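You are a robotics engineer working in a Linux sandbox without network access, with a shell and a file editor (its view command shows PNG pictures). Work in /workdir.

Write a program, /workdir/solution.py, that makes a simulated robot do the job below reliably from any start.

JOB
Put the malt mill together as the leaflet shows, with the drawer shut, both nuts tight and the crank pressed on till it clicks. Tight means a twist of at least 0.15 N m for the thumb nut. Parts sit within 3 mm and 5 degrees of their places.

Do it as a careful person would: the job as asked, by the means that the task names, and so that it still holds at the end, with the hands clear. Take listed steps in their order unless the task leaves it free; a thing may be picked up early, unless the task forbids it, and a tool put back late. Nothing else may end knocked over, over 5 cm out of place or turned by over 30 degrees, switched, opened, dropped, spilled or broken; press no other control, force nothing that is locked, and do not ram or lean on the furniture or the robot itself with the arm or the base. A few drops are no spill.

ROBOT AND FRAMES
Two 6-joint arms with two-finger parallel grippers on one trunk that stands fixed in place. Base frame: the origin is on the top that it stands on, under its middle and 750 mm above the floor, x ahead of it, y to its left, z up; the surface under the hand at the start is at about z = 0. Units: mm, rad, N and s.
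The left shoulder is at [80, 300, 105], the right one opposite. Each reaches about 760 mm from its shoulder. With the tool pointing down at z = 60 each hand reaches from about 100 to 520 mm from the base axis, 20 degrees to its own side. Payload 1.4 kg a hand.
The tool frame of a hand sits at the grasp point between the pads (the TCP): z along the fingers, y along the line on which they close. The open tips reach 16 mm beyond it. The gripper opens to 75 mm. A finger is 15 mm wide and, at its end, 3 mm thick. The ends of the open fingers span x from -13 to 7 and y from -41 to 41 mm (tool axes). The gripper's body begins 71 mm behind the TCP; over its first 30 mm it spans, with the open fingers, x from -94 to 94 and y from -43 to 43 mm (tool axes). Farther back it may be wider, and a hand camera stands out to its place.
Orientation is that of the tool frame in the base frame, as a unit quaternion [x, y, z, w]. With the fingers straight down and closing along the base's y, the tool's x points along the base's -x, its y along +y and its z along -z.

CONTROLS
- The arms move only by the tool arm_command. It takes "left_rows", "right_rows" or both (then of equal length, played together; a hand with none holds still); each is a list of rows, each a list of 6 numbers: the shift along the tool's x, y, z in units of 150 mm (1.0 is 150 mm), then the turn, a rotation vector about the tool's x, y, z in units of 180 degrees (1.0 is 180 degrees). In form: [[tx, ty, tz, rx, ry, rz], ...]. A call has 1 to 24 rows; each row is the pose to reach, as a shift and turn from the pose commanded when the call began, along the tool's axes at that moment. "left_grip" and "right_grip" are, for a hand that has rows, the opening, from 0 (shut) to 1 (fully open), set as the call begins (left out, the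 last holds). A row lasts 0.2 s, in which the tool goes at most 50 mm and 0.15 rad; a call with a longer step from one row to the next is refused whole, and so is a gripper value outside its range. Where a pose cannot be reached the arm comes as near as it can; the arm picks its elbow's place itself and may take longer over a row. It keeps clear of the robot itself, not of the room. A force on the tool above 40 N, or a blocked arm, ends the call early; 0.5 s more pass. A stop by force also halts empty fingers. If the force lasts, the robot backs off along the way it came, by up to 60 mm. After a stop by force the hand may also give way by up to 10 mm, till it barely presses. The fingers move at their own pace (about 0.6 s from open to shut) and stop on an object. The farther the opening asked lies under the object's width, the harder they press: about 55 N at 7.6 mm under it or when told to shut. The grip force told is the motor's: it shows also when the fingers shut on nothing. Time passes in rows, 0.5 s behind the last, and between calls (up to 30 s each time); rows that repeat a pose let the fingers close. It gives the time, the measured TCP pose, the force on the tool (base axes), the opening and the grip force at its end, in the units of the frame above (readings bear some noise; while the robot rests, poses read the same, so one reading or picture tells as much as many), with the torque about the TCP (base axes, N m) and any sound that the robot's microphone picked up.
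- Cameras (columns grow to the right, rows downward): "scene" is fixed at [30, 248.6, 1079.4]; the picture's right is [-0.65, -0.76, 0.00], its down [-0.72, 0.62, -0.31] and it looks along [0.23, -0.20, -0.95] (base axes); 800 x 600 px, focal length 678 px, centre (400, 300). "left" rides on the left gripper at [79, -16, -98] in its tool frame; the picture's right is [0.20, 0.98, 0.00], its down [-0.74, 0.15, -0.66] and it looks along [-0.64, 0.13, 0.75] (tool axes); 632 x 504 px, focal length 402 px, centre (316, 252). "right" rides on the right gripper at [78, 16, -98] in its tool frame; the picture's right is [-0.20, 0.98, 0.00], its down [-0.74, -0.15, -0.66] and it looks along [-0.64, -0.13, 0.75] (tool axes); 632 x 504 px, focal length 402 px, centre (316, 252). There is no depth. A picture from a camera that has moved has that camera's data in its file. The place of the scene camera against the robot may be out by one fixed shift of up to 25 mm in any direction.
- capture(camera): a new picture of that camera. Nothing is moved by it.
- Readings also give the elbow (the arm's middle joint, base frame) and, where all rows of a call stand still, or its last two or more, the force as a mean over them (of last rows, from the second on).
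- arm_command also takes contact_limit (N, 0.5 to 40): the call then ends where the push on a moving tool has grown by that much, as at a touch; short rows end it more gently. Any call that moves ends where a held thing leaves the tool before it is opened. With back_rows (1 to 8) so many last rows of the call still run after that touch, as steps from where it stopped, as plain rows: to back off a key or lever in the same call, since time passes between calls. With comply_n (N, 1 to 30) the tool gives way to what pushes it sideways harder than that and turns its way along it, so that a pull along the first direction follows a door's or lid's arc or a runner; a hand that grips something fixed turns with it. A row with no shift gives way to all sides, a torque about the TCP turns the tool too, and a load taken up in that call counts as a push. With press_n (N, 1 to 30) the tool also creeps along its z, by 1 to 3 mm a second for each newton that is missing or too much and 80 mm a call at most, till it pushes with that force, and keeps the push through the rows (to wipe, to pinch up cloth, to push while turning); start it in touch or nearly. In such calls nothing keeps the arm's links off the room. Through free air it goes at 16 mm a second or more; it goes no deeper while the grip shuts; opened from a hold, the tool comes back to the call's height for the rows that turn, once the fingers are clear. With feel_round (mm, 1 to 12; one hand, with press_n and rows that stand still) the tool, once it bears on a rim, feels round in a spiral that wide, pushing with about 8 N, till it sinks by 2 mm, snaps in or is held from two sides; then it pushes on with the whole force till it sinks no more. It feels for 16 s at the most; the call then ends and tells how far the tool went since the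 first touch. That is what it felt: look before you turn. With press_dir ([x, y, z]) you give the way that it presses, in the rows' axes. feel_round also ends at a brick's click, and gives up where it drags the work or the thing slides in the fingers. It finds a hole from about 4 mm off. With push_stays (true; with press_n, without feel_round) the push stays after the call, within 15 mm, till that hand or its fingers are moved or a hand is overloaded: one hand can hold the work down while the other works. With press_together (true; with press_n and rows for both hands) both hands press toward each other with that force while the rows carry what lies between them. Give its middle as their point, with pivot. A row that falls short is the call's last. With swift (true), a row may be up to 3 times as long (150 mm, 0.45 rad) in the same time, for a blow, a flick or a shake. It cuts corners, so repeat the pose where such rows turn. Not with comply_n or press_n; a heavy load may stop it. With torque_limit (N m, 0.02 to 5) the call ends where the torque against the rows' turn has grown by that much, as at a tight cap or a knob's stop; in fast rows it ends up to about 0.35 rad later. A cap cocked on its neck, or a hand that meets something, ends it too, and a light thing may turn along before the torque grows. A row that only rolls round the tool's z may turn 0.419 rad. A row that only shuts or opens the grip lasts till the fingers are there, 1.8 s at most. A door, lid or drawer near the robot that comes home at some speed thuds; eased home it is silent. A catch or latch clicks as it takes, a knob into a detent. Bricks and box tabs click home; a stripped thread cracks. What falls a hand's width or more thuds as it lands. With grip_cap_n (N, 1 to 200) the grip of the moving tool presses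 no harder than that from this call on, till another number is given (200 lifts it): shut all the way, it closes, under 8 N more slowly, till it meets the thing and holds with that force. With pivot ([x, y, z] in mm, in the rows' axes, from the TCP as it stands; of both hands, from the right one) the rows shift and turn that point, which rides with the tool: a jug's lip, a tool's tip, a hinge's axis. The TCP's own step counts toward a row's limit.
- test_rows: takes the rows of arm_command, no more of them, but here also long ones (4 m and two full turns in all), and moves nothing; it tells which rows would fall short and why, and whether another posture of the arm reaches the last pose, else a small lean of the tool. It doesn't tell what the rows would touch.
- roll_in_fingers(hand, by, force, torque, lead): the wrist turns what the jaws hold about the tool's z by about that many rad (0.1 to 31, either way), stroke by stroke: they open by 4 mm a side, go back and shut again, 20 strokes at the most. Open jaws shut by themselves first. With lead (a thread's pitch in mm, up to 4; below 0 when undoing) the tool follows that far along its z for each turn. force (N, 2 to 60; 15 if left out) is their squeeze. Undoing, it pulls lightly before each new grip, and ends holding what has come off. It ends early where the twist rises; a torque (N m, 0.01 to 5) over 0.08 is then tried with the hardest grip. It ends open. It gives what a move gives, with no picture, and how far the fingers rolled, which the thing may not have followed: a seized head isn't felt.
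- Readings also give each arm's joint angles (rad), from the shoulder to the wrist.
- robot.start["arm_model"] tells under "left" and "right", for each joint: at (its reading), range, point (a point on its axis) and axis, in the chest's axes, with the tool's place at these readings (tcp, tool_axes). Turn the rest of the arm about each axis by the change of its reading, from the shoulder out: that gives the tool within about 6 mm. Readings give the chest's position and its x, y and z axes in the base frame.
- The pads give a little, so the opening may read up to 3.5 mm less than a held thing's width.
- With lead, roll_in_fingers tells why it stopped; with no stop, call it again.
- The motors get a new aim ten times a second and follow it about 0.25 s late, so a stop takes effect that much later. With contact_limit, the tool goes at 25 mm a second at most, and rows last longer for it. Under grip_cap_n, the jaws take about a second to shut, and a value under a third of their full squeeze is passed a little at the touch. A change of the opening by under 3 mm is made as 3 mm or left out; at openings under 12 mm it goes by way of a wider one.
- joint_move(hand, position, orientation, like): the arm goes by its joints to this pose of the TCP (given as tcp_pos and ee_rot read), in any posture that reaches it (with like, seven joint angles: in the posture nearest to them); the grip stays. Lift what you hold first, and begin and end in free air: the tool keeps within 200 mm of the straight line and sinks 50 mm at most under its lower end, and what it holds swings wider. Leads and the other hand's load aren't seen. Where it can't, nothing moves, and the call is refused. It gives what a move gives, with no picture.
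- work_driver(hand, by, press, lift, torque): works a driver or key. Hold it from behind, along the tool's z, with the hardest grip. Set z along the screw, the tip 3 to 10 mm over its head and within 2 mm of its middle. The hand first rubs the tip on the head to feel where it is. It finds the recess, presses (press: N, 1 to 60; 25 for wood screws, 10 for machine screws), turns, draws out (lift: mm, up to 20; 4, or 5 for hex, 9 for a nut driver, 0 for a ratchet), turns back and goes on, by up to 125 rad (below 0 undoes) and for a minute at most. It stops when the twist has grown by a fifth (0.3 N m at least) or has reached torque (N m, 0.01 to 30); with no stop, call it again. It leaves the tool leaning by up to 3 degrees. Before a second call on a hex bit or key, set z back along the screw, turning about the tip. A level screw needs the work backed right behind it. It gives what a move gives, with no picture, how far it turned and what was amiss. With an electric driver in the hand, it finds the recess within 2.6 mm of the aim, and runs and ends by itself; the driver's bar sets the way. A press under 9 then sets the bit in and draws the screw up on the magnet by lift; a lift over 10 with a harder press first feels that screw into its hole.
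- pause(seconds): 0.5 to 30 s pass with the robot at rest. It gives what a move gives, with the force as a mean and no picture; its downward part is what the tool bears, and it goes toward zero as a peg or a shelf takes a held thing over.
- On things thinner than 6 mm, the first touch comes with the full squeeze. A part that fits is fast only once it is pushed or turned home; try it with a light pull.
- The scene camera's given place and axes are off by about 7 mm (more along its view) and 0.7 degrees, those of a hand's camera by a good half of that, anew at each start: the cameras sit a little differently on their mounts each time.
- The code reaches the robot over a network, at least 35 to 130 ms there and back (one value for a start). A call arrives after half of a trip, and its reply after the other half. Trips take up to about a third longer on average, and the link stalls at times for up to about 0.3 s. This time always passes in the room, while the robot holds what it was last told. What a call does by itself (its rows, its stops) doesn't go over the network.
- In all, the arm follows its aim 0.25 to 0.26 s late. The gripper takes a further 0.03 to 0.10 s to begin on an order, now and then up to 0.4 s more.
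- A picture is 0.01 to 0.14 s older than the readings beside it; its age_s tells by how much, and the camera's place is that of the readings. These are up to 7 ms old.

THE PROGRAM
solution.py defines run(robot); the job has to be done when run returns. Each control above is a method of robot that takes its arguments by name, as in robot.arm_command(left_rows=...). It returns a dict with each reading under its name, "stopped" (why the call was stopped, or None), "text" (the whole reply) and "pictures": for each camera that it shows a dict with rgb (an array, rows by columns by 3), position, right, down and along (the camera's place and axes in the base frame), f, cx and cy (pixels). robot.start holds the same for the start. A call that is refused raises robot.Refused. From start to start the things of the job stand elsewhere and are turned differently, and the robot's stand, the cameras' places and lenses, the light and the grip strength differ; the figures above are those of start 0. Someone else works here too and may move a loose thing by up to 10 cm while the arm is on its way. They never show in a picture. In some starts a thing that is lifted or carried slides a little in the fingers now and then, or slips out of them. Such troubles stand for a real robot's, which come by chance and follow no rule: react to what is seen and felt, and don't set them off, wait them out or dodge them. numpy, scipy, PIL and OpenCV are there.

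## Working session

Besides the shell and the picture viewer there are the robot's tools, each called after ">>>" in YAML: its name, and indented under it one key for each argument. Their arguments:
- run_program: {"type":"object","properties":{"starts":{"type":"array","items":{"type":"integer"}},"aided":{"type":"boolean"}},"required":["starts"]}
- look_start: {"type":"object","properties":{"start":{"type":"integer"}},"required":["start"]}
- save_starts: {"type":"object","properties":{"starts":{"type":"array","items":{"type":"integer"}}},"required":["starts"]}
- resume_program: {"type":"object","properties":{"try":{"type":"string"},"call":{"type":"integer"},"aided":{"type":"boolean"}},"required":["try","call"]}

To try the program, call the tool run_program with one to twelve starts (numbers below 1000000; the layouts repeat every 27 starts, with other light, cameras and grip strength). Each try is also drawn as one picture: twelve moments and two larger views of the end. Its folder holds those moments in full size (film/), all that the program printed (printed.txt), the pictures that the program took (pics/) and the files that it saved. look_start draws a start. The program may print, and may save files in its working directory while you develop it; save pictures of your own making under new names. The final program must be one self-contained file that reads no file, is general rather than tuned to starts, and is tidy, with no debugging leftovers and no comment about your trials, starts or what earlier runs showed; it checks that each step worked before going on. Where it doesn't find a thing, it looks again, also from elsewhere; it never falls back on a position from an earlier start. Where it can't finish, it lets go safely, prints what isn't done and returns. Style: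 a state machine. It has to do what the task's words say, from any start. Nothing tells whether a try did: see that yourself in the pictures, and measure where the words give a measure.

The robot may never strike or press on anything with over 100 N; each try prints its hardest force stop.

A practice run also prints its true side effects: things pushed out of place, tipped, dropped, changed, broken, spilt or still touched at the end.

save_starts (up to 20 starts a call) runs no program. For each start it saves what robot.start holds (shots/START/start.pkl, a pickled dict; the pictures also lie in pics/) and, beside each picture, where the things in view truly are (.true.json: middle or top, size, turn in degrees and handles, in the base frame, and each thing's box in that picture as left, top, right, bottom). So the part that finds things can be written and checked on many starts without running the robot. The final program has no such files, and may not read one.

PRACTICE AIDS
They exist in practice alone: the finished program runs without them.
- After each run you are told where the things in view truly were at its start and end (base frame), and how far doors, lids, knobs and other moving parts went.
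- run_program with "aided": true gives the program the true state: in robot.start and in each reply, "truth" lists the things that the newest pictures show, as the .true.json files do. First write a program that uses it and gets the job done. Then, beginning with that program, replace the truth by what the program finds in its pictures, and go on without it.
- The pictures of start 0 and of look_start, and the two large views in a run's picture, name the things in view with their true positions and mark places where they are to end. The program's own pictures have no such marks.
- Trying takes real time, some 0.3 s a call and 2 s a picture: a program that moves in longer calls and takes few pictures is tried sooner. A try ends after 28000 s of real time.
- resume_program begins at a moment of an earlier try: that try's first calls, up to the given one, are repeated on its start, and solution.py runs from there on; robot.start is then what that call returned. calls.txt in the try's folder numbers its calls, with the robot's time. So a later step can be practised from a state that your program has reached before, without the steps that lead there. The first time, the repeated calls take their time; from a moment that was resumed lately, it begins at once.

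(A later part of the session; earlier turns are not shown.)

```bash
cd /workdir; ls runs/068_start181/pics | wc -l; ls runs/068_start181/pics | tail -30 | tr '\n' ' '; cat > dev/ends.py <<'E'
import sys,glob,json
from PIL import Image, ImageDraw
runs=sys.argv[1:]
W,H=400,400
m=Image.new('RGB',(W*len(runs),H*2))
for i,r in enumerate(runs):
    fs=sorted(glob.glob(f'/workdir/runs/{r}/film/*.png'))
    for j,f in enumerate(fs[-2:]):
        im=Image.open(f).convert('RGB')
        w,h=im.size
        c=im.crop((int(w*.38),int(h*.27),int(w*.38)+int(h*.5),int(h*.27)+int(h*.5))).resize((W,H),Image.LANCZOS)
        ImageDraw.Draw(c).text((4,4),r+' '+f.split('/')[-1],fill=(255,255,0))
        m.paste(c,(i*W,j*H))
m.save('/workdir/m0.png')
E
python3 dev/ends.py 068_start181 068_start186 068_start191 068_start196 068_start201
```

```text
356
937_left.json 937_left.png 939_left.json 939_left.png 944_left.json 944_left.png 949_left.json 949_left.png 951_right.json 951_right.png 953_right.json 953_right.png 954_left.json 954_left.png 967_left.json 967_left.png 968_right.json 968_right.png 969_left.json 969_left.png 970_right.json 970_right.png 975_left.json 975_left.png 979_right.json 979_right.png 986_left.json 986_left.png 993_right.json 993_right.png 
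```

View /workdir/m0.png

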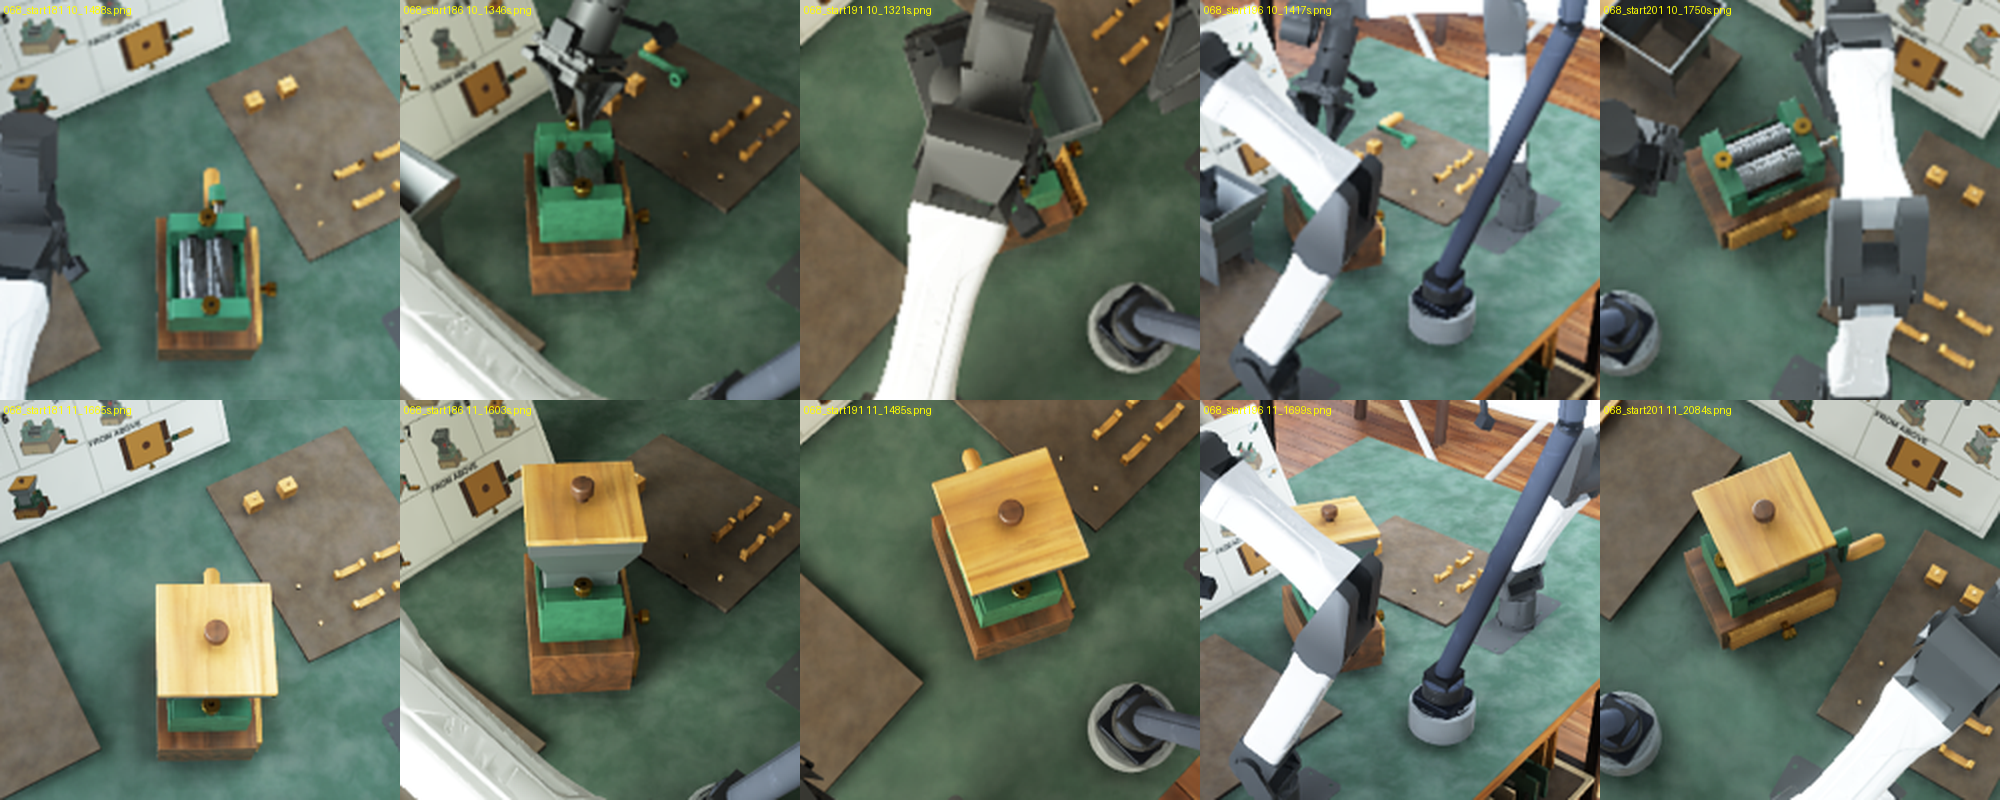

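```bash
cd /workdir; cat > dev/lastpics.py <<'E'
import sys,glob,re
from PIL import Image, ImageDraw
runs=sys.argv[2:]; offs=[int(x) for x in sys.argv[1].split(',')]
W,H=316,252
m=Image.new('RGB',(W*len(offs),H*len(runs)))
for i,r in enumerate(runs):
    fs=sorted(glob.glob(f'/workdir/runs/{r}/pics/*.png'),key=lambda f:int(re.findall(r'(\d+)_',f.split('/')[-1])[0]))
    for j,o in enumerate(offs):
        f=fs[-o]
        c=Image.open(f).convert('RGB').resize((W,H),Image.LANCZOS)
        ImageDraw.Draw(c).text((4,4),r[4:]+' '+f.split('/')[-1],fill=(255,255,0))
        m.paste(c,(j*W,i*H))
m.save('/workdir/m0.png')
E
python3 dev/lastpics.py 30,26,22,18,14,2 068_start181 068_start186 068_start191 068_start196 068_start201
```

```text
(no output)
```

View /workdir/m0.png

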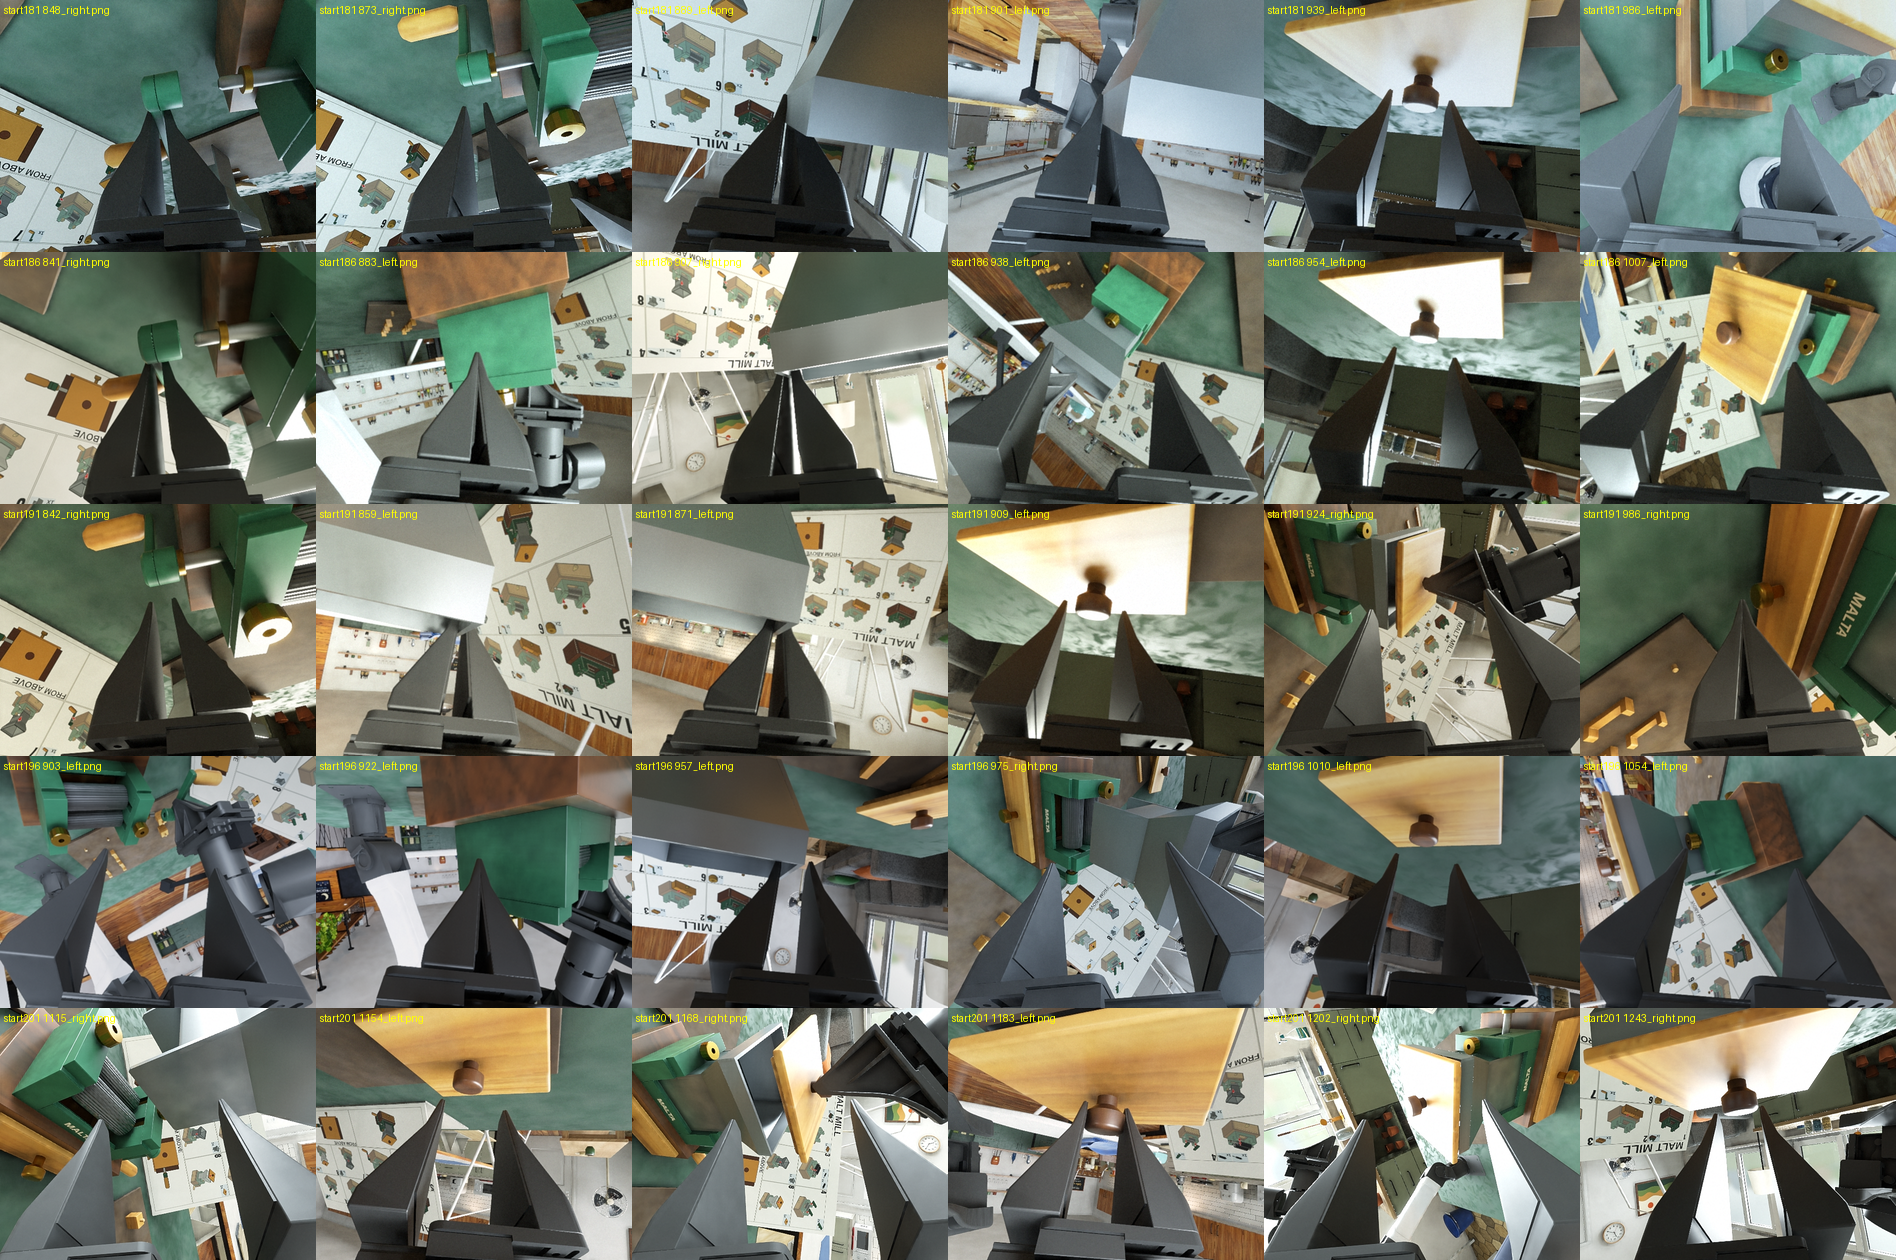

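```bash
cd /workdir; python3 dev/lastpics.py 28,27,25,24,23,21 068_start186 068_start196; cp m0.png m1.png; python3 dev/lastpics.py 12,10,8,6,4,1 068_start186 068_start196; python3 -c "
from PIL import Image
a=Image.open('/workdir/m1.png');b=Image.open('/workdir/m0.png')
m=Image.new('RGB',(a.width,a.height*2));m.paste(a,(0,0));m.paste(b,(0,a.height));m.save('/workdir/m0.png')"; grep -n "def fit_crank" -A75 solution.py | head -130
```

```text
(no output)
```

View /workdir/m0.png

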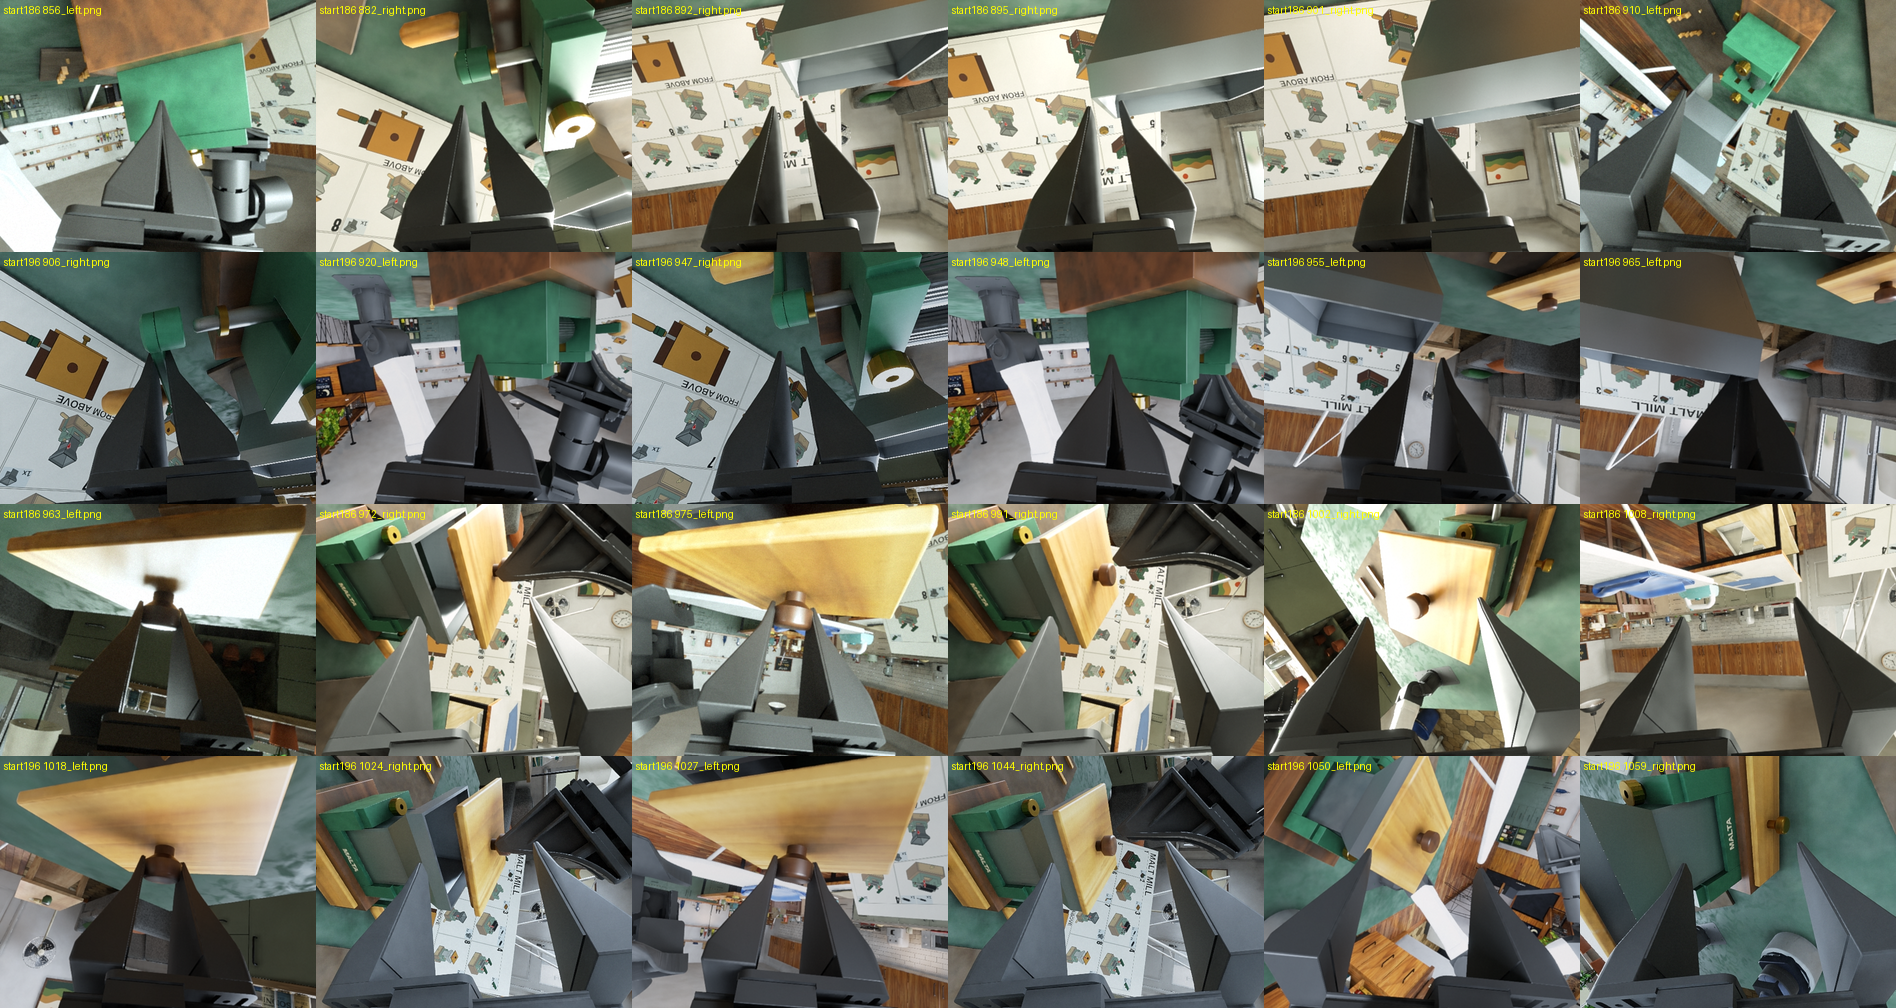

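>>> run_program:
  starts: [216,221,226,231,237]

```text
start 216: the program ran to its end; ended at 1720 s after 979 calls; force stops 0; side effects: none; picture: runs/069_start216/film.png
truly, at the start (base frame, mm): malt mill frame middle [344.0, 25.0, 77.0], turned 21.0 degrees; short roller middle [265.0, -267.0, 30.0], turned -90.0 degrees; drive roller middle [288.0, -332.0, 30.0], turned -90.0 degrees; bearing cap middle [440.0, -200.0, 28.0], turned -90.0 degrees; bearing cap middle [440.0, -255.0, 28.0], turned -90.0 degrees; mill hopper middle [404.0, 217.0, 80.0], turned -94.0 degrees; hopper lid middle [450.0, 407.0, 36.0], turned -103.0 degrees; grist drawer middle [244.0, 274.0, 36.0], turned -94.0 degrees; thumb nut middle [395.0, -145.0, 9.0], turned 5.0 degrees; thumb nut middle [333.0, -191.0, 16.0], turned -26.0 degrees; mill crank middle [442.0, -344.0, 19.0], turned 0.0 degrees; roller board middle [350.0, -275.0, 20.0], turned -90.0 degrees; hopper board middle [329.0, 298.0, 9.0], turned -94.0 degrees; malt mill leaflet middle [639.0, 73.0, 133.0], turned -94.0 degrees
truly, at the end (base frame, mm): malt mill frame middle [211.0, -13.0, 77.0], turned -21.0 degrees; bearing cap middle [260.0, -33.0, 130.0], turned -21.0 degrees; bearing cap middle [162.0, 7.0, 130.0], turned -21.0 degrees; mill hopper middle [211.0, -13.0, 160.0], turned 159.0 degrees; hopper lid middle [210.0, -14.0, 243.0], turned 159.0 degrees; grist drawer middle [202.0, -34.0, 38.0], turned -21.0 degrees; thumb nut middle [162.0, 6.0, 154.0], turned -30.0 degrees; mill crank middle [327.0, -76.0, 71.0], turned 69.0 degrees; hopper board middle [329.0, 298.0, 9.0], turned -94.0 degrees; roller board middle [350.0, -275.0, 20.0], turned -90.0 degrees
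the drawer: the frame is not where it was
the drawer: the frame is not where it was
The mill is put together.

start 221: the program ran to its end; ended at 1616 s after 997 calls; force stops 0; side effects: none; picture: runs/069_start221/film.png
truly, at the start (base frame, mm): malt mill frame middle [419.0, 57.0, 77.0], turned 174.0 degrees; short roller middle [265.0, -167.0, 30.0], turned -90.0 degrees; drive roller middle [288.0, -232.0, 30.0], turned -90.0 degrees; bearing cap middle [371.0, -65.0, 24.0], turned 65.0 degrees; bearing cap middle [403.0, -154.0, 26.0], turned 116.0 degrees; mill hopper middle [425.0, 306.0, 80.0], turned -89.0 degrees; hopper lid middle [363.0, 491.0, 34.0], turned 55.0 degrees; grist drawer middle [250.0, 308.0, 36.0], turned -88.0 degrees; thumb nut middle [252.0, -308.0, 8.0], turned 117.0 degrees; thumb nut middle [282.0, -83.0, 16.0], turned 95.0 degrees; mill crank middle [442.0, -244.0, 19.0], turned 0.0 degrees; hopper board middle [343.0, 380.0, 9.0], turned -89.0 degrees; roller board middle [350.0, -175.0, 20.0], turned -90.0 degrees; malt mill leaflet middle [635.0, 63.0, 133.0], turned -91.0 degrees
truly, at the end (base frame, mm): malt mill frame middle [203.0, 55.0, 77.0], turned -14.0 degrees; bearing cap middle [253.0, 42.0, 130.0], turned -14.0 degrees; bearing cap middle [152.0, 68.0, 130.0], turned 166.0 degrees; mill hopper middle [203.0, 54.0, 160.0], turned 166.0 degrees; hopper lid middle [203.0, 54.0, 243.0], turned -14.0 degrees; grist drawer middle [196.0, 32.0, 38.0], turned -14.0 degrees; thumb nut middle [151.0, 68.0, 154.0], turned 50.0 degrees; mill crank middle [325.0, 7.0, 71.0], turned -145.0 degrees; hopper board middle [343.0, 380.0, 9.0], turned -89.0 degrees; roller board middle [350.0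, -175.0, 20.0], turned -90.0 degrees
the lid: the lid slipped out of the fingers
The mill is put together.

start 226: the program ran to its end; ended at 1037 s after 577 calls; force stops 4, the hardest at 52 N; side effects: none; picture: runs/069_start226/film.png
truly, at the start (base frame, mm): malt mill frame middle [335.0, -73.0, 77.0], turned 5.0 degrees; short roller middle [211.0, -315.0, 30.0], turned -91.0 degrees; drive roller middle [233.0, -381.0, 30.0], turned -91.0 degrees; bearing cap middle [388.0, -252.0, 28.0], turned -91.0 degrees; bearing cap middle [387.0, -307.0, 28.0], turned -91.0 degrees; mill hopper middle [391.0, 103.0, 78.0], turned -83.0 degrees; hopper lid middle [451.0, 383.0, 30.0], turned -162.0 degrees; grist drawer middle [205.0, 165.0, 36.0], turned -107.0 degrees; thumb nut middle [155.0, -221.0, 16.0], turned -91.0 degrees; thumb nut middle [272.0, -271.0, 16.0], turned -137.0 degrees; mill crank middle [386.0, -396.0, 19.0], turned -1.0 degrees; hopper board middle [299.0, 261.0, 9.0], turned -85.0 degrees; roller board middle [296.0, -325.0, 20.0], turned -91.0 degrees; malt mill leaflet middle [589.0, -82.0, 133.0], turned -86.0 degrees
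truly, at the end (base frame, mm): malt mill frame middle [271.0, -66.0, 77.0], turned -31.0 degrees; short roller middle [280.0, -51.0, 108.0], turned -121.0 degrees; drive roller middle [282.0, -91.0, 108.0], turned -120.0 degrees; bearing cap middle [226.0, -39.0, 130.0], turned -31.0 degrees; bearing cap middle [439.0, -187.0, 91.0], turned -45.0 degrees; mill hopper middle [391.0, 103.0, 78.0], turned -83.0 degrees; hopper lid middle [451.0, 383.0, 30.0], turned -162.0 degrees; grist drawer middle [260.0, -86.0, 38.0], turned -31.0 degrees; thumb nut middle [220.0, -245.0, 10.0], turned -66.0 degrees; thumb nut middle [325.0, -488.0, 10.0], turned 32.0 degrees; mill crank middle [474.0, -314.0, 26.0], turned 6.0 degrees; roller board middle [377.0, -255.0, 75.0], turned -51.0 degrees; hopper board middle [299.0, 261.0, 9.0], turned -85.0 degrees
a bearing cap: the cap 1 is not where it was
a bearing cap: the cap 1 is not found
a bearing cap: the right arm was held up on its way
a bearing cap: the right arm was held up on its way
a bearing cap: the right arm was held up on its way
a bearing cap: the right arm was held up on its way
a bearing cap: the right arm was held up on its way
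a bearing cap: the right arm was held up on its way
a bearing cap: the right arm was held up on its way
a bearing cap: the right arm was held up on its way
Not done: a bearing cap, a thumb nut, a thumb nut, the crank, the hopper, the lid.

start 231: the program ran to its end; ended at 1600 s after 933 calls; force stops 0; side effects: none; picture: runs/069_start231/film.png
truly, at the start (base frame, mm): malt mill frame middle [319.0, 104.0, 77.0], turned -29.0 degrees; short roller middle [265.0, -167.0, 30.0], turned -90.0 degrees; drive roller middle [288.0, -232.0, 30.0], turned -90.0 degrees; bearing cap middle [430.0, -22.0, 11.0], turned 60.0 degrees; bearing cap middle [396.0, -120.0, 25.0], turned -72.0 degrees; mill hopper middle [405.0, 304.0, 80.0], turned -90.0 degrees; hopper lid middle [426.0, 535.0, 29.0], turned -95.0 degrees; grist drawer middle [242.0, 349.0, 36.0], turned -90.0 degrees; thumb nut middle [234.0, -46.0, 9.0], turned -10.0 degrees; thumb nut middle [277.0, -69.0, 16.0], turned -177.0 degrees; mill crank middle [442.0, -244.0, 19.0], turned 0.0 degrees; hopper board middle [325.0, 379.0, 9.0], turned -90.0 degrees; roller board middle [350.0, -175.0, 20.0], turned -90.0 degrees; malt mill leaflet middle [645.0, 149.0, 133.0], turned -87.0 degrees
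truly, at the end (base frame, mm): malt mill frame middle [218.0, 66.0, 77.0], turned -20.0 degrees; bearing cap middle [269.0, 48.0, 130.0], turned -20.0 degrees; bearing cap middle [168.0, 84.0, 130.0], turned -20.0 degrees; mill hopper middle [218.0, 66.0, 160.0], turned 161.0 degrees; hopper lid middle [217.0, 66.0, 243.0], turned 161.0 degrees; grist drawer middle [209.0, 44.0, 38.0], turned -20.0 degrees; thumb nut middle [168.0, 83.0, 154.0], turned 120.0 degrees; mill crank middle [335.0, 7.0, 71.0], turned 72.0 degrees; hopper board middle [325.0, 379.0, 9.0], turned -90.0 degrees; roller board middle [350.0, -175.0, 20.0], turned -90.0 degrees
the drawer: the drawer is not where it was
The mill is put together.

start 237: the program ran to its end; ended at 1564 s after 902 calls; force stops 0; side effects: none; picture: runs/069_start237/film.png
truly, at the start (base frame, mm): malt mill frame middle [372.0, 13.0, 77.0], turned -15.0 degrees; short roller middle [265.0, -267.0, 30.0], turned -90.0 degrees; drive roller middle [288.0, -332.0, 30.0], turned -90.0 degrees; bearing cap middle [469.0, -138.0, 22.0], turned -155.0 degrees; bearing cap middle [440.0, -255.0, 28.0], turned -90.0 degrees; mill hopper middle [431.0, 215.0, 80.0], turned -87.0 degrees; hopper lid middle [476.0, 386.0, 34.0], turned 152.0 degrees; grist drawer middle [266.0, 250.0, 36.0], turned -87.0 degrees; thumb nut middle [241.0, -144.0, 8.0], turned 151.0 degrees; thumb nut middle [280.0, -211.0, 16.0], turned -124.0 degrees; mill crank middle [442.0, -344.0, 19.0], turned 0.0 degrees; roller board middle [350.0, -275.0, 20.0], turned -90.0 degrees; hopper board middle [347.0, 285.0, 9.0], turned -87.0 degrees; malt mill leaflet middle [629.0, -45.0, 133.0], turned -93.0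 degrees
truly, at the end (base frame, mm): malt mill frame middle [244.0, -19.0, 77.0], turned -29.0 degrees; bearing cap middle [197.0, 7.0, 130.0], turned -29.0 degrees; mill hopper middle [244.0, -19.0, 160.0], turned 151.0 degrees; hopper lid middle [243.0, -19.0, 243.0], turned 62.0 degrees; grist drawer middle [232.0, -39.0, 38.0], turned -29.0 degrees; thumb nut middle [197.0, 7.0, 154.0], turned -116.0 degrees; mill crank middle [350.0, -96.0, 71.0], turned -120.0 degrees; hopper board middle [347.0, 285.0, 9.0], turned -87.0 degrees; roller board middle [350.0, -275.0, 20.0], turned -90.0 degrees
a thumb nut: the nut 2 cannot be taken where it lies
The mill is put together.
```

View /workdir/runs/069_start226/film.png

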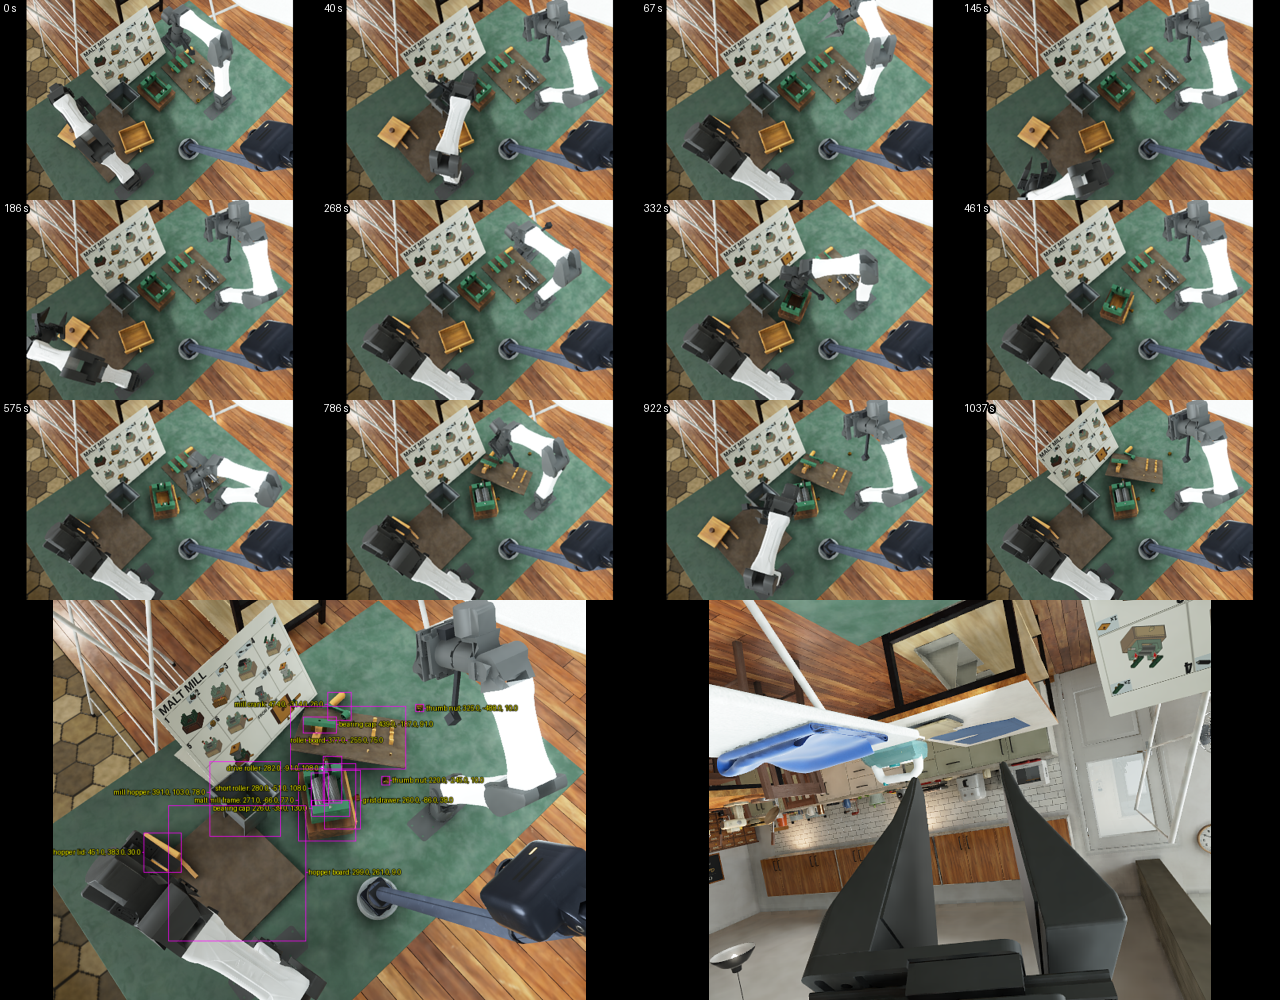

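```bash
cd /workdir; cp solution.py keep/sol_final_9of10.py; wc -l runs/069_start226/calls.txt; awk '{ $1=$1; print }' runs/069_start226/calls.txt | tail -150 | tr '\n' ';' | cut -c1-5000; ls runs/069_start226/pics | grep png | sort -n | tail -50 | tr '\n' ' '
```

```text
577 runs/069_start226/calls.txt
428 734.5 s arm_command;429 736.4 s arm_command;430 737.4 s arm_command;431 737.5 s capture;432 740.2 s arm_command;433 742.1 s arm_command;434 744.3 s arm_command;435 745.6 s arm_command;436 745.7 s capture;437 750.9 s arm_command;438 751.0 s capture;439 753.2 s arm_command;440 753.3 s capture;441 753.5 s capture;442 754.4 s arm_command;443 755.2 s arm_command;444 756.3 s arm_command;445 757.3 s arm_command;446 758.5 s arm_command;447 759.6 s arm_command;448 760.6 s arm_command;449 761.6 s arm_command;450 762.5 s arm_command;451 763.3 s arm_command;452 764.3 s arm_command;453 764.4 s capture;454 764.6 s capture;455 765.7 s arm_command;456 766.5 s arm_command;457 767.6 s arm_command;458 768.6 s arm_command;459 769.5 s arm_command;460 770.7 s arm_command;461 772.3 s arm_command;462 772.5 s capture;463 772.7 s capture;464 777.5 s arm_command;465 778.7 s arm_command;466 780.5 s arm_command;467 782.4 s arm_command;468 784.4 s arm_command;469 784.5 s capture;470 785.9 s arm_command;471 787.2 s arm_command;472 789.8 s arm_command;473 789.9 s capture;474 793.2 s arm_command;475 799.5 s arm_command;476 802.0 s arm_command;477 803.8 s arm_command;478 803.9 s capture;479 807.1 s arm_command;480 812.5 s arm_command;481 813.9 s arm_command;482 820.3 s arm_command;483 821.2 s arm_command;484 821.3 s capture;485 827.1 s arm_command;486 827.9 s arm_command;487 833.5 s arm_command;488 833.6 s capture;489 839.0 s arm_command;490 843.8 s arm_command;491 844.0 s capture;492 846.8 s arm_command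;493 846.9 s capture;494 852.4 s arm_command;495 857.9 s arm_command;496 859.4 s arm_command;497 859.5 s capture;498 864.9 s arm_command;499 865.0 s capture;500 869.0 s arm_command;501 869.1 s capture;502 872.4 s arm_command;503 875.3 s arm_command;504 875.4 s capture;505 877.9 s arm_command;506 878.0 s capture;507 886.3 s arm_command;508 891.1 s arm_command;509 891.2 s capture;510 894.1 s arm_command;511 894.2 s capture;512 896.9 s arm_command;513 897.0 s capture;514 899.5 s arm_command;515 899.6 s capture;516 902.7 s arm_command;517 902.8 s capture;518 908.3 s arm_command;519 910.1 s arm_command;520 910.2 s capture;521 912.5 s arm_command;522 912.6 s capture;523 918.2 s arm_command;524 921.7 s arm_command;525 921.8 s capture;526 927.4 s arm_command;527 929.2 s arm_command;528 933.6 s arm_command;529 933.8 s capture;530 936.2 s arm_command;531 936.4 s capture;532 940.1 s arm_command;533 940.2 s capture;534 945.7 s arm_command;535 946.6 s arm_command;536 946.7 s capture;537 950.2 s arm_command;538 950.3 s capture;539 956.1 s arm_command;540 959.5 s arm_command;541 963.6 s arm_command;542 963.7 s capture;543 967.8 s arm_command;544 969.2 s arm_command;545 971.1 s arm_command;546 972.5 s arm_command;547 972.6 s capture;548 974.6 s arm_command;549 976.0 s arm_command;550 977.0 s arm_command;551 977.1 s capture;552 987.9 s arm_command;553 988.0 s capture;554 993.5 s arm_command;555 997.5 s arm_command;556 997.6 s capture;557 999.7 s arm_command;558 999.8 s capture;559 1003.7 s arm_command;560 1009.2 s arm_command;561 1010.4 s arm_command;562 1011.4 s arm_command;563 1013.5 s arm_command;564 1015.6 s arm_command;565 1017.2 s arm_command;566 1018.4 s arm_command;567 1020.3 s arm_command;568 1021.6 s arm_command;569 1022.7 s arm_command;570 1024.5 s arm_command;571 1026.1 s arm_command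;572 1028.0 s arm_command;573 1029.5 s arm_command;574 1031.3 s arm_command;575 1032.9 s arm_command;576 1036.0 s arm_command;577 1037.0 s arm_command;
427_right.png 430_left.png 432_left.png 433_right.png 440_left.png 441_right.png 457_right.png 458_left.png 466_right.png 469_right.png 475_right.png 481_right.png 483_left.png 485_left.png 486_right.png 498_left.png 499_right.png 507_right.png 508_left.png 514_right.png 519_right.png 524_left.png 530_right.png 535_left.png 538_right.png 540_right.png 544_right.png 546_right.png 548_right.png 552_right.png 554_right.png 557_left.png 559_left.png 561_left.png 563_left.png 565_left.png 568_left.png 570_left.png 574_left.png 578_right.png 580_right.png 582_right.png 585_right.png 587_right.png 591_right.png 597_right.png 601_right.png 603_right.png 606_right.png 608_right.png 
```

```bash
cd /workdir; ls runs/069_start226/pics | grep png | sort -n | awk -F_ '$1>=370 && $1<=510' | tr '\n' ' '; cat > dev/pics.py <<'E'
import sys,glob,re
from PIL import Image, ImageDraw
r=sys.argv[1]; a,b=int(sys.argv[2]),int(sys.argv[3]); cols=int(sys.argv[4]) if len(sys.argv)>4 else 5
W=int(sys.argv[5]) if len(sys.argv)>5 else 380; H=W*504//632
num=lambda f:int(re.findall(r'(\d+)_',f.split('/')[-1])[0])
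fs=[f for f in sorted(glob.glob(f'/workdir/runs/{r}/pics/*.png'),key=num) if a<=num(f)<=b]
m=Image.new('RGB',(W*cols,H*((len(fs)+cols-1)//cols)))
for i,f in enumerate(fs):
    c=Image.open(f).convert('RGB').resize((W,H),Image.LANCZOS)
    ImageDraw.Draw(c).text((4,4),f.split('/')[-1],fill=(255,255,0))
    m.paste(c,(i%cols*W,i//cols*H))
m.save('/workdir/m0.png')
E
python3 dev/pics.py 069_start226 400 510; ls runs/069_start226/pics | grep -c scene; awk '{ $1=$1; print }' runs/069_start226/calls.txt | sed -n 360,428p | tr '\n' ';'
```

```text
376_right.png 380_right.png 383_left.png 385_left.png 386_right.png 405_right.png 406_left.png 412_right.png 415_right.png 423_right.png 427_right.png 430_left.png 432_left.png 433_right.png 440_left.png 441_right.png 457_right.png 458_left.png 466_right.png 469_right.png 475_right.png 481_right.png 483_left.png 485_left.png 486_right.png 498_left.png 499_right.png 507_right.png 508_left.png 2
360 643.4 s arm_command;361 644.4 s arm_command;362 646.0 s arm_command;363 646.1 s capture;364 646.4 s capture;365 655.1 s arm_command;366 656.8 s arm_command;367 657.8 s arm_command;368 659.6 s arm_command;369 662.2 s arm_command;370 662.3 s capture;371 663.8 s arm_command;372 665.4 s arm_command;373 665.6 s capture;374 666.8 s arm_command;375 667.7 s arm_command;376 668.5 s arm_command;377 669.8 s arm_command;378 671.6 s arm_command;379 672.6 s arm_command;380 672.7 s capture;381 676.4 s arm_command;382 678.2 s arm_command;383 679.3 s arm_command;384 679.4 s capture;385 685.7 s arm_command;386 687.6 s arm_command;387 687.7 s capture;388 689.5 s arm_command;389 689.6 s capture;390 690.1 s capture;391 691.0 s arm_command;392 691.8 s arm_command;393 692.8 s arm_command;394 693.9 s arm_command;395 694.7 s arm_command;396 695.7 s arm_command;397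 695.8 s capture;398 696.3 s capture;399 697.2 s arm_command;400 698.0 s arm_command;401 698.8 s arm_command;402 699.8 s arm_command;403 700.9 s arm_command;404 701.9 s arm_command;405 702.9 s arm_command;406 704.0 s arm_command;407 705.0 s arm_command;408 705.9 s arm_command;409 706.7 s arm_command;410 707.9 s arm_command;411 709.0 s arm_command;412 710.8 s arm_command;413 710.9 s capture;414 711.4 s capture;415 715.3 s arm_command;416 720.7 s arm_command;417 721.7 s arm_command;418 722.8 s arm_command;419 724.1 s arm_command;420 726.0 s arm_command;421 727.8 s arm_command;422 728.0 s capture;423 729.5 s arm_command;424 731.1 s arm_command;425 731.2 s capture;426 732.5 s arm_command;427 733.3 s arm_command;428 734.5 s arm_command;
```

View /workdir/m0.png

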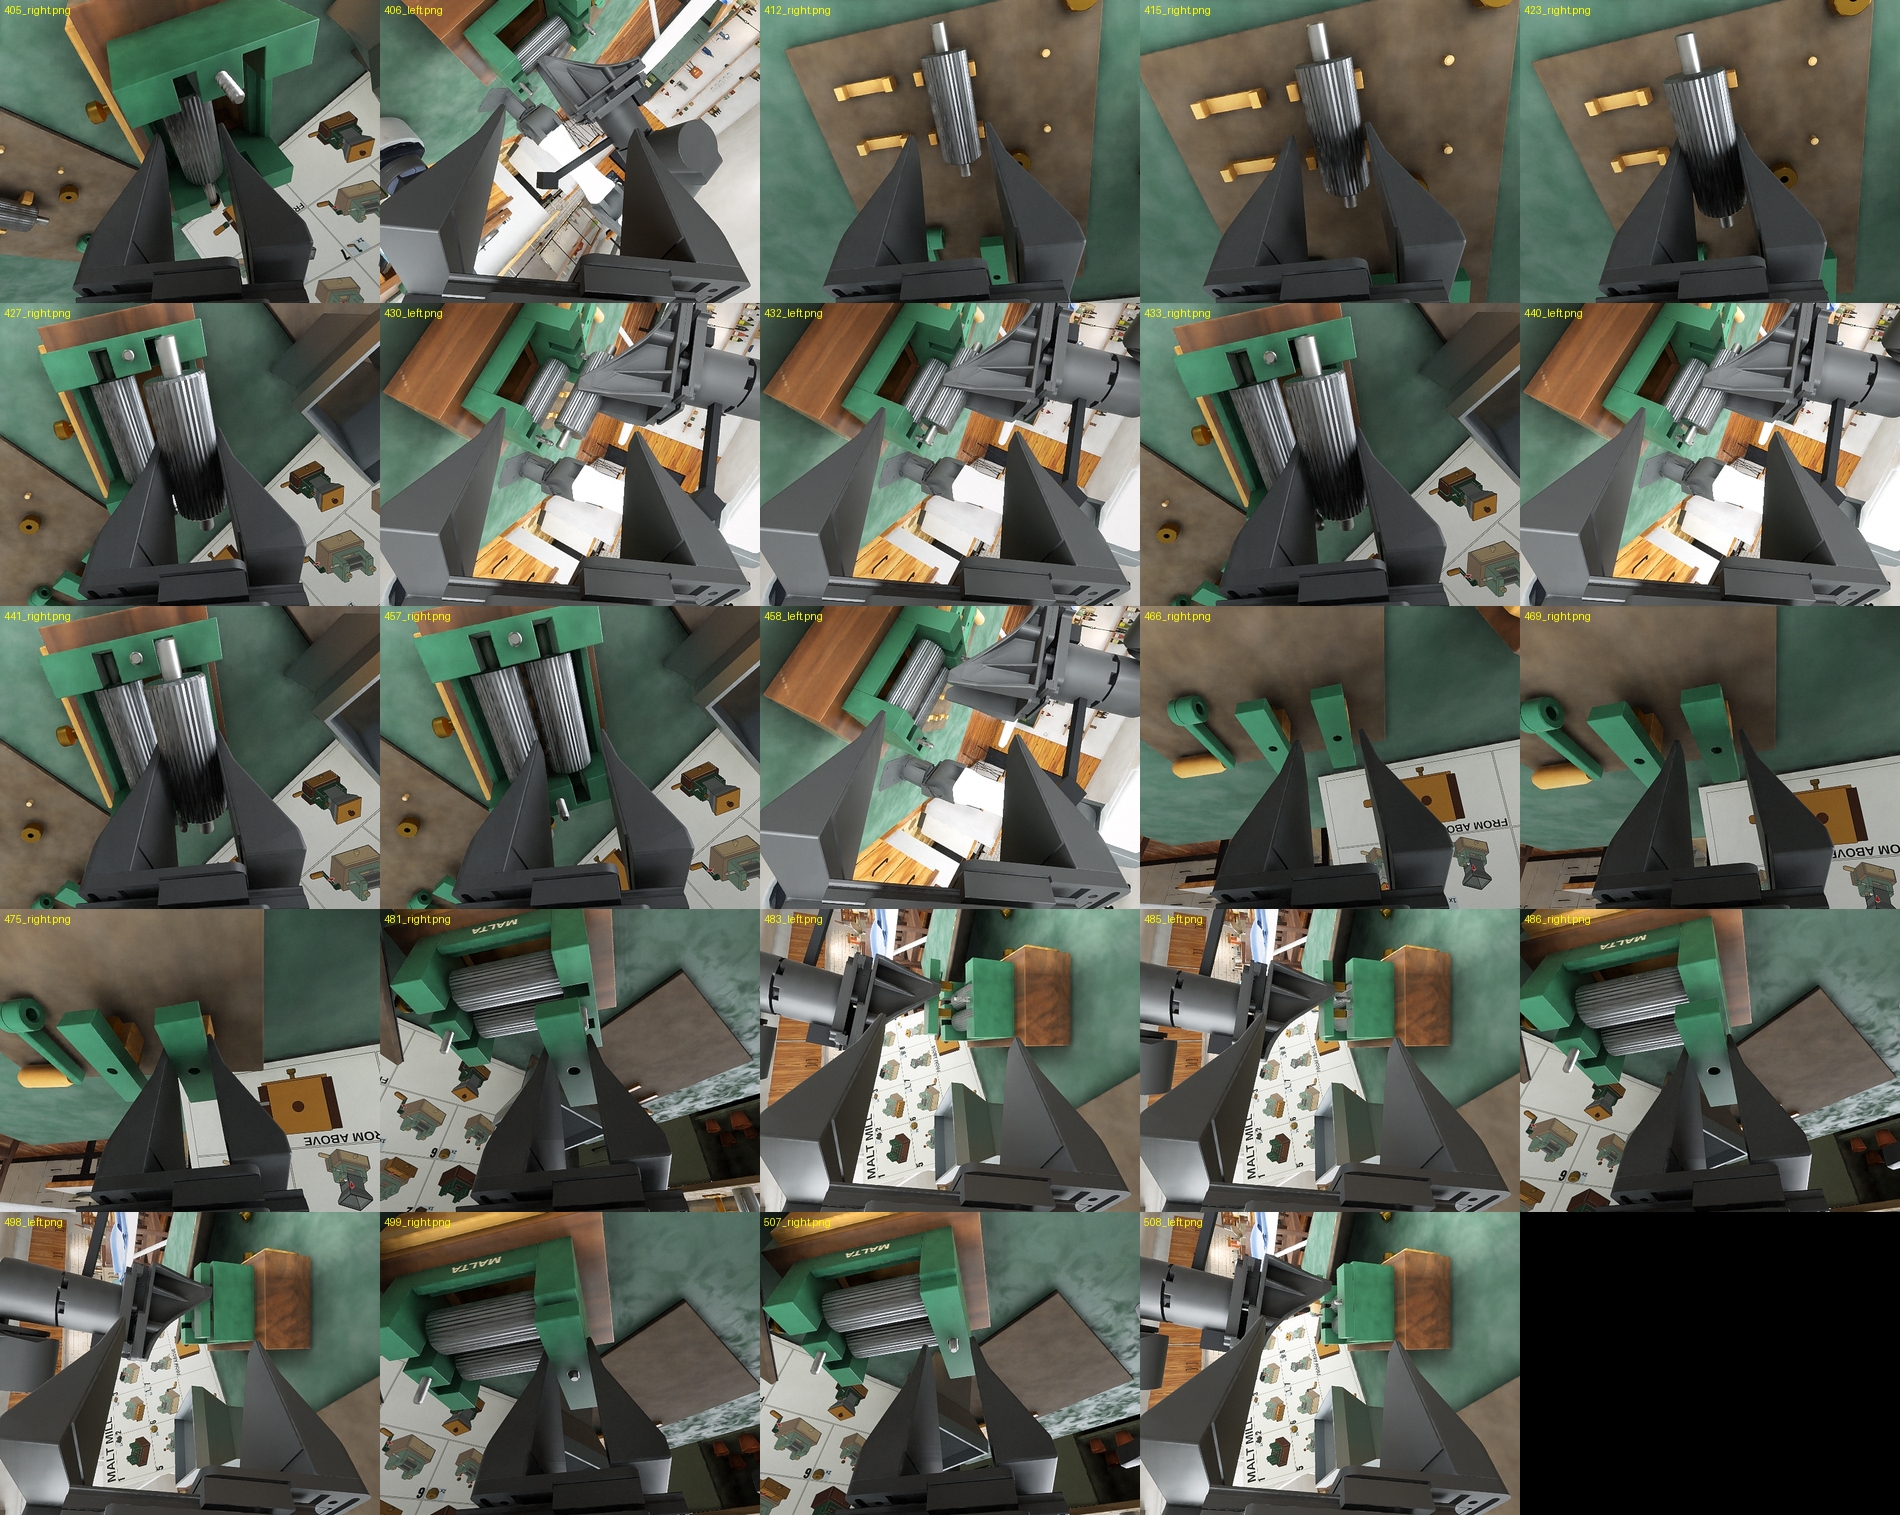

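```bash
cd /workdir; python3 dev/pics.py 069_start226 466 524 4 500; grep -n -i "stand\b\|stands\b\|STAND" src/20_shapes.py src/70_grasps.py src/60_world.py | head -20
```

```text
src/20_shapes.py:109:        """Whether the shape, grown by `grow`, stands between the eye and each point."""
src/70_grasps.py:39:    STAND_OFF = 6
src/70_grasps.py:50:        tools = pose(-0.5 * first_tip - (0.5 * first_tip @ way + self.STAND_OFF)[:, None] * way) @ tools @ back(16)
src/70_grasps.py:51:        tools = pose(-np.outer(np.clip(self.STAND_OFF - room(tools), 0, flank), way)) @ tools
src/70_grasps.py:52:        self.tools = tools[room(tools) > self.STAND_OFF - 0.5]
src/60_world.py:36:        self.standing, self.scenery, self.fitted = [self.frame, *self.boards], [self.leaflet, *self.boards], []
src/60_world.py:38:        self.unknown = [(BACKGROUND, np.eye(4))]      # the leaflet stands there, and is hard to place
src/60_world.py:135:        return SLID if thing in self.standing else 0 * NUDGED if thing in self.fitted else NUDGED
src/60_world.py:141:        places = np.array(list(itertools.product(xs, ys, [0 if thing in self.standing else 7])))
src/60_world.py:155:            lift, tip = (2, 0.01) if thing in self.standing else (8, min(0.2, 14 / shape.radius))
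src/60_world.py:238:        """From now on the thing stays where it is on the table; if it is one that stands flat, that is a measurement."""
src/60_world.py:240:        for _ in range(3 if thing in self.standing else 0):
src/60_world.py:378:            self.calibrate(fresh, self.standing + [self.drawer] * (self.drawer in self.fitted), [(0.2, 0.35)])
```

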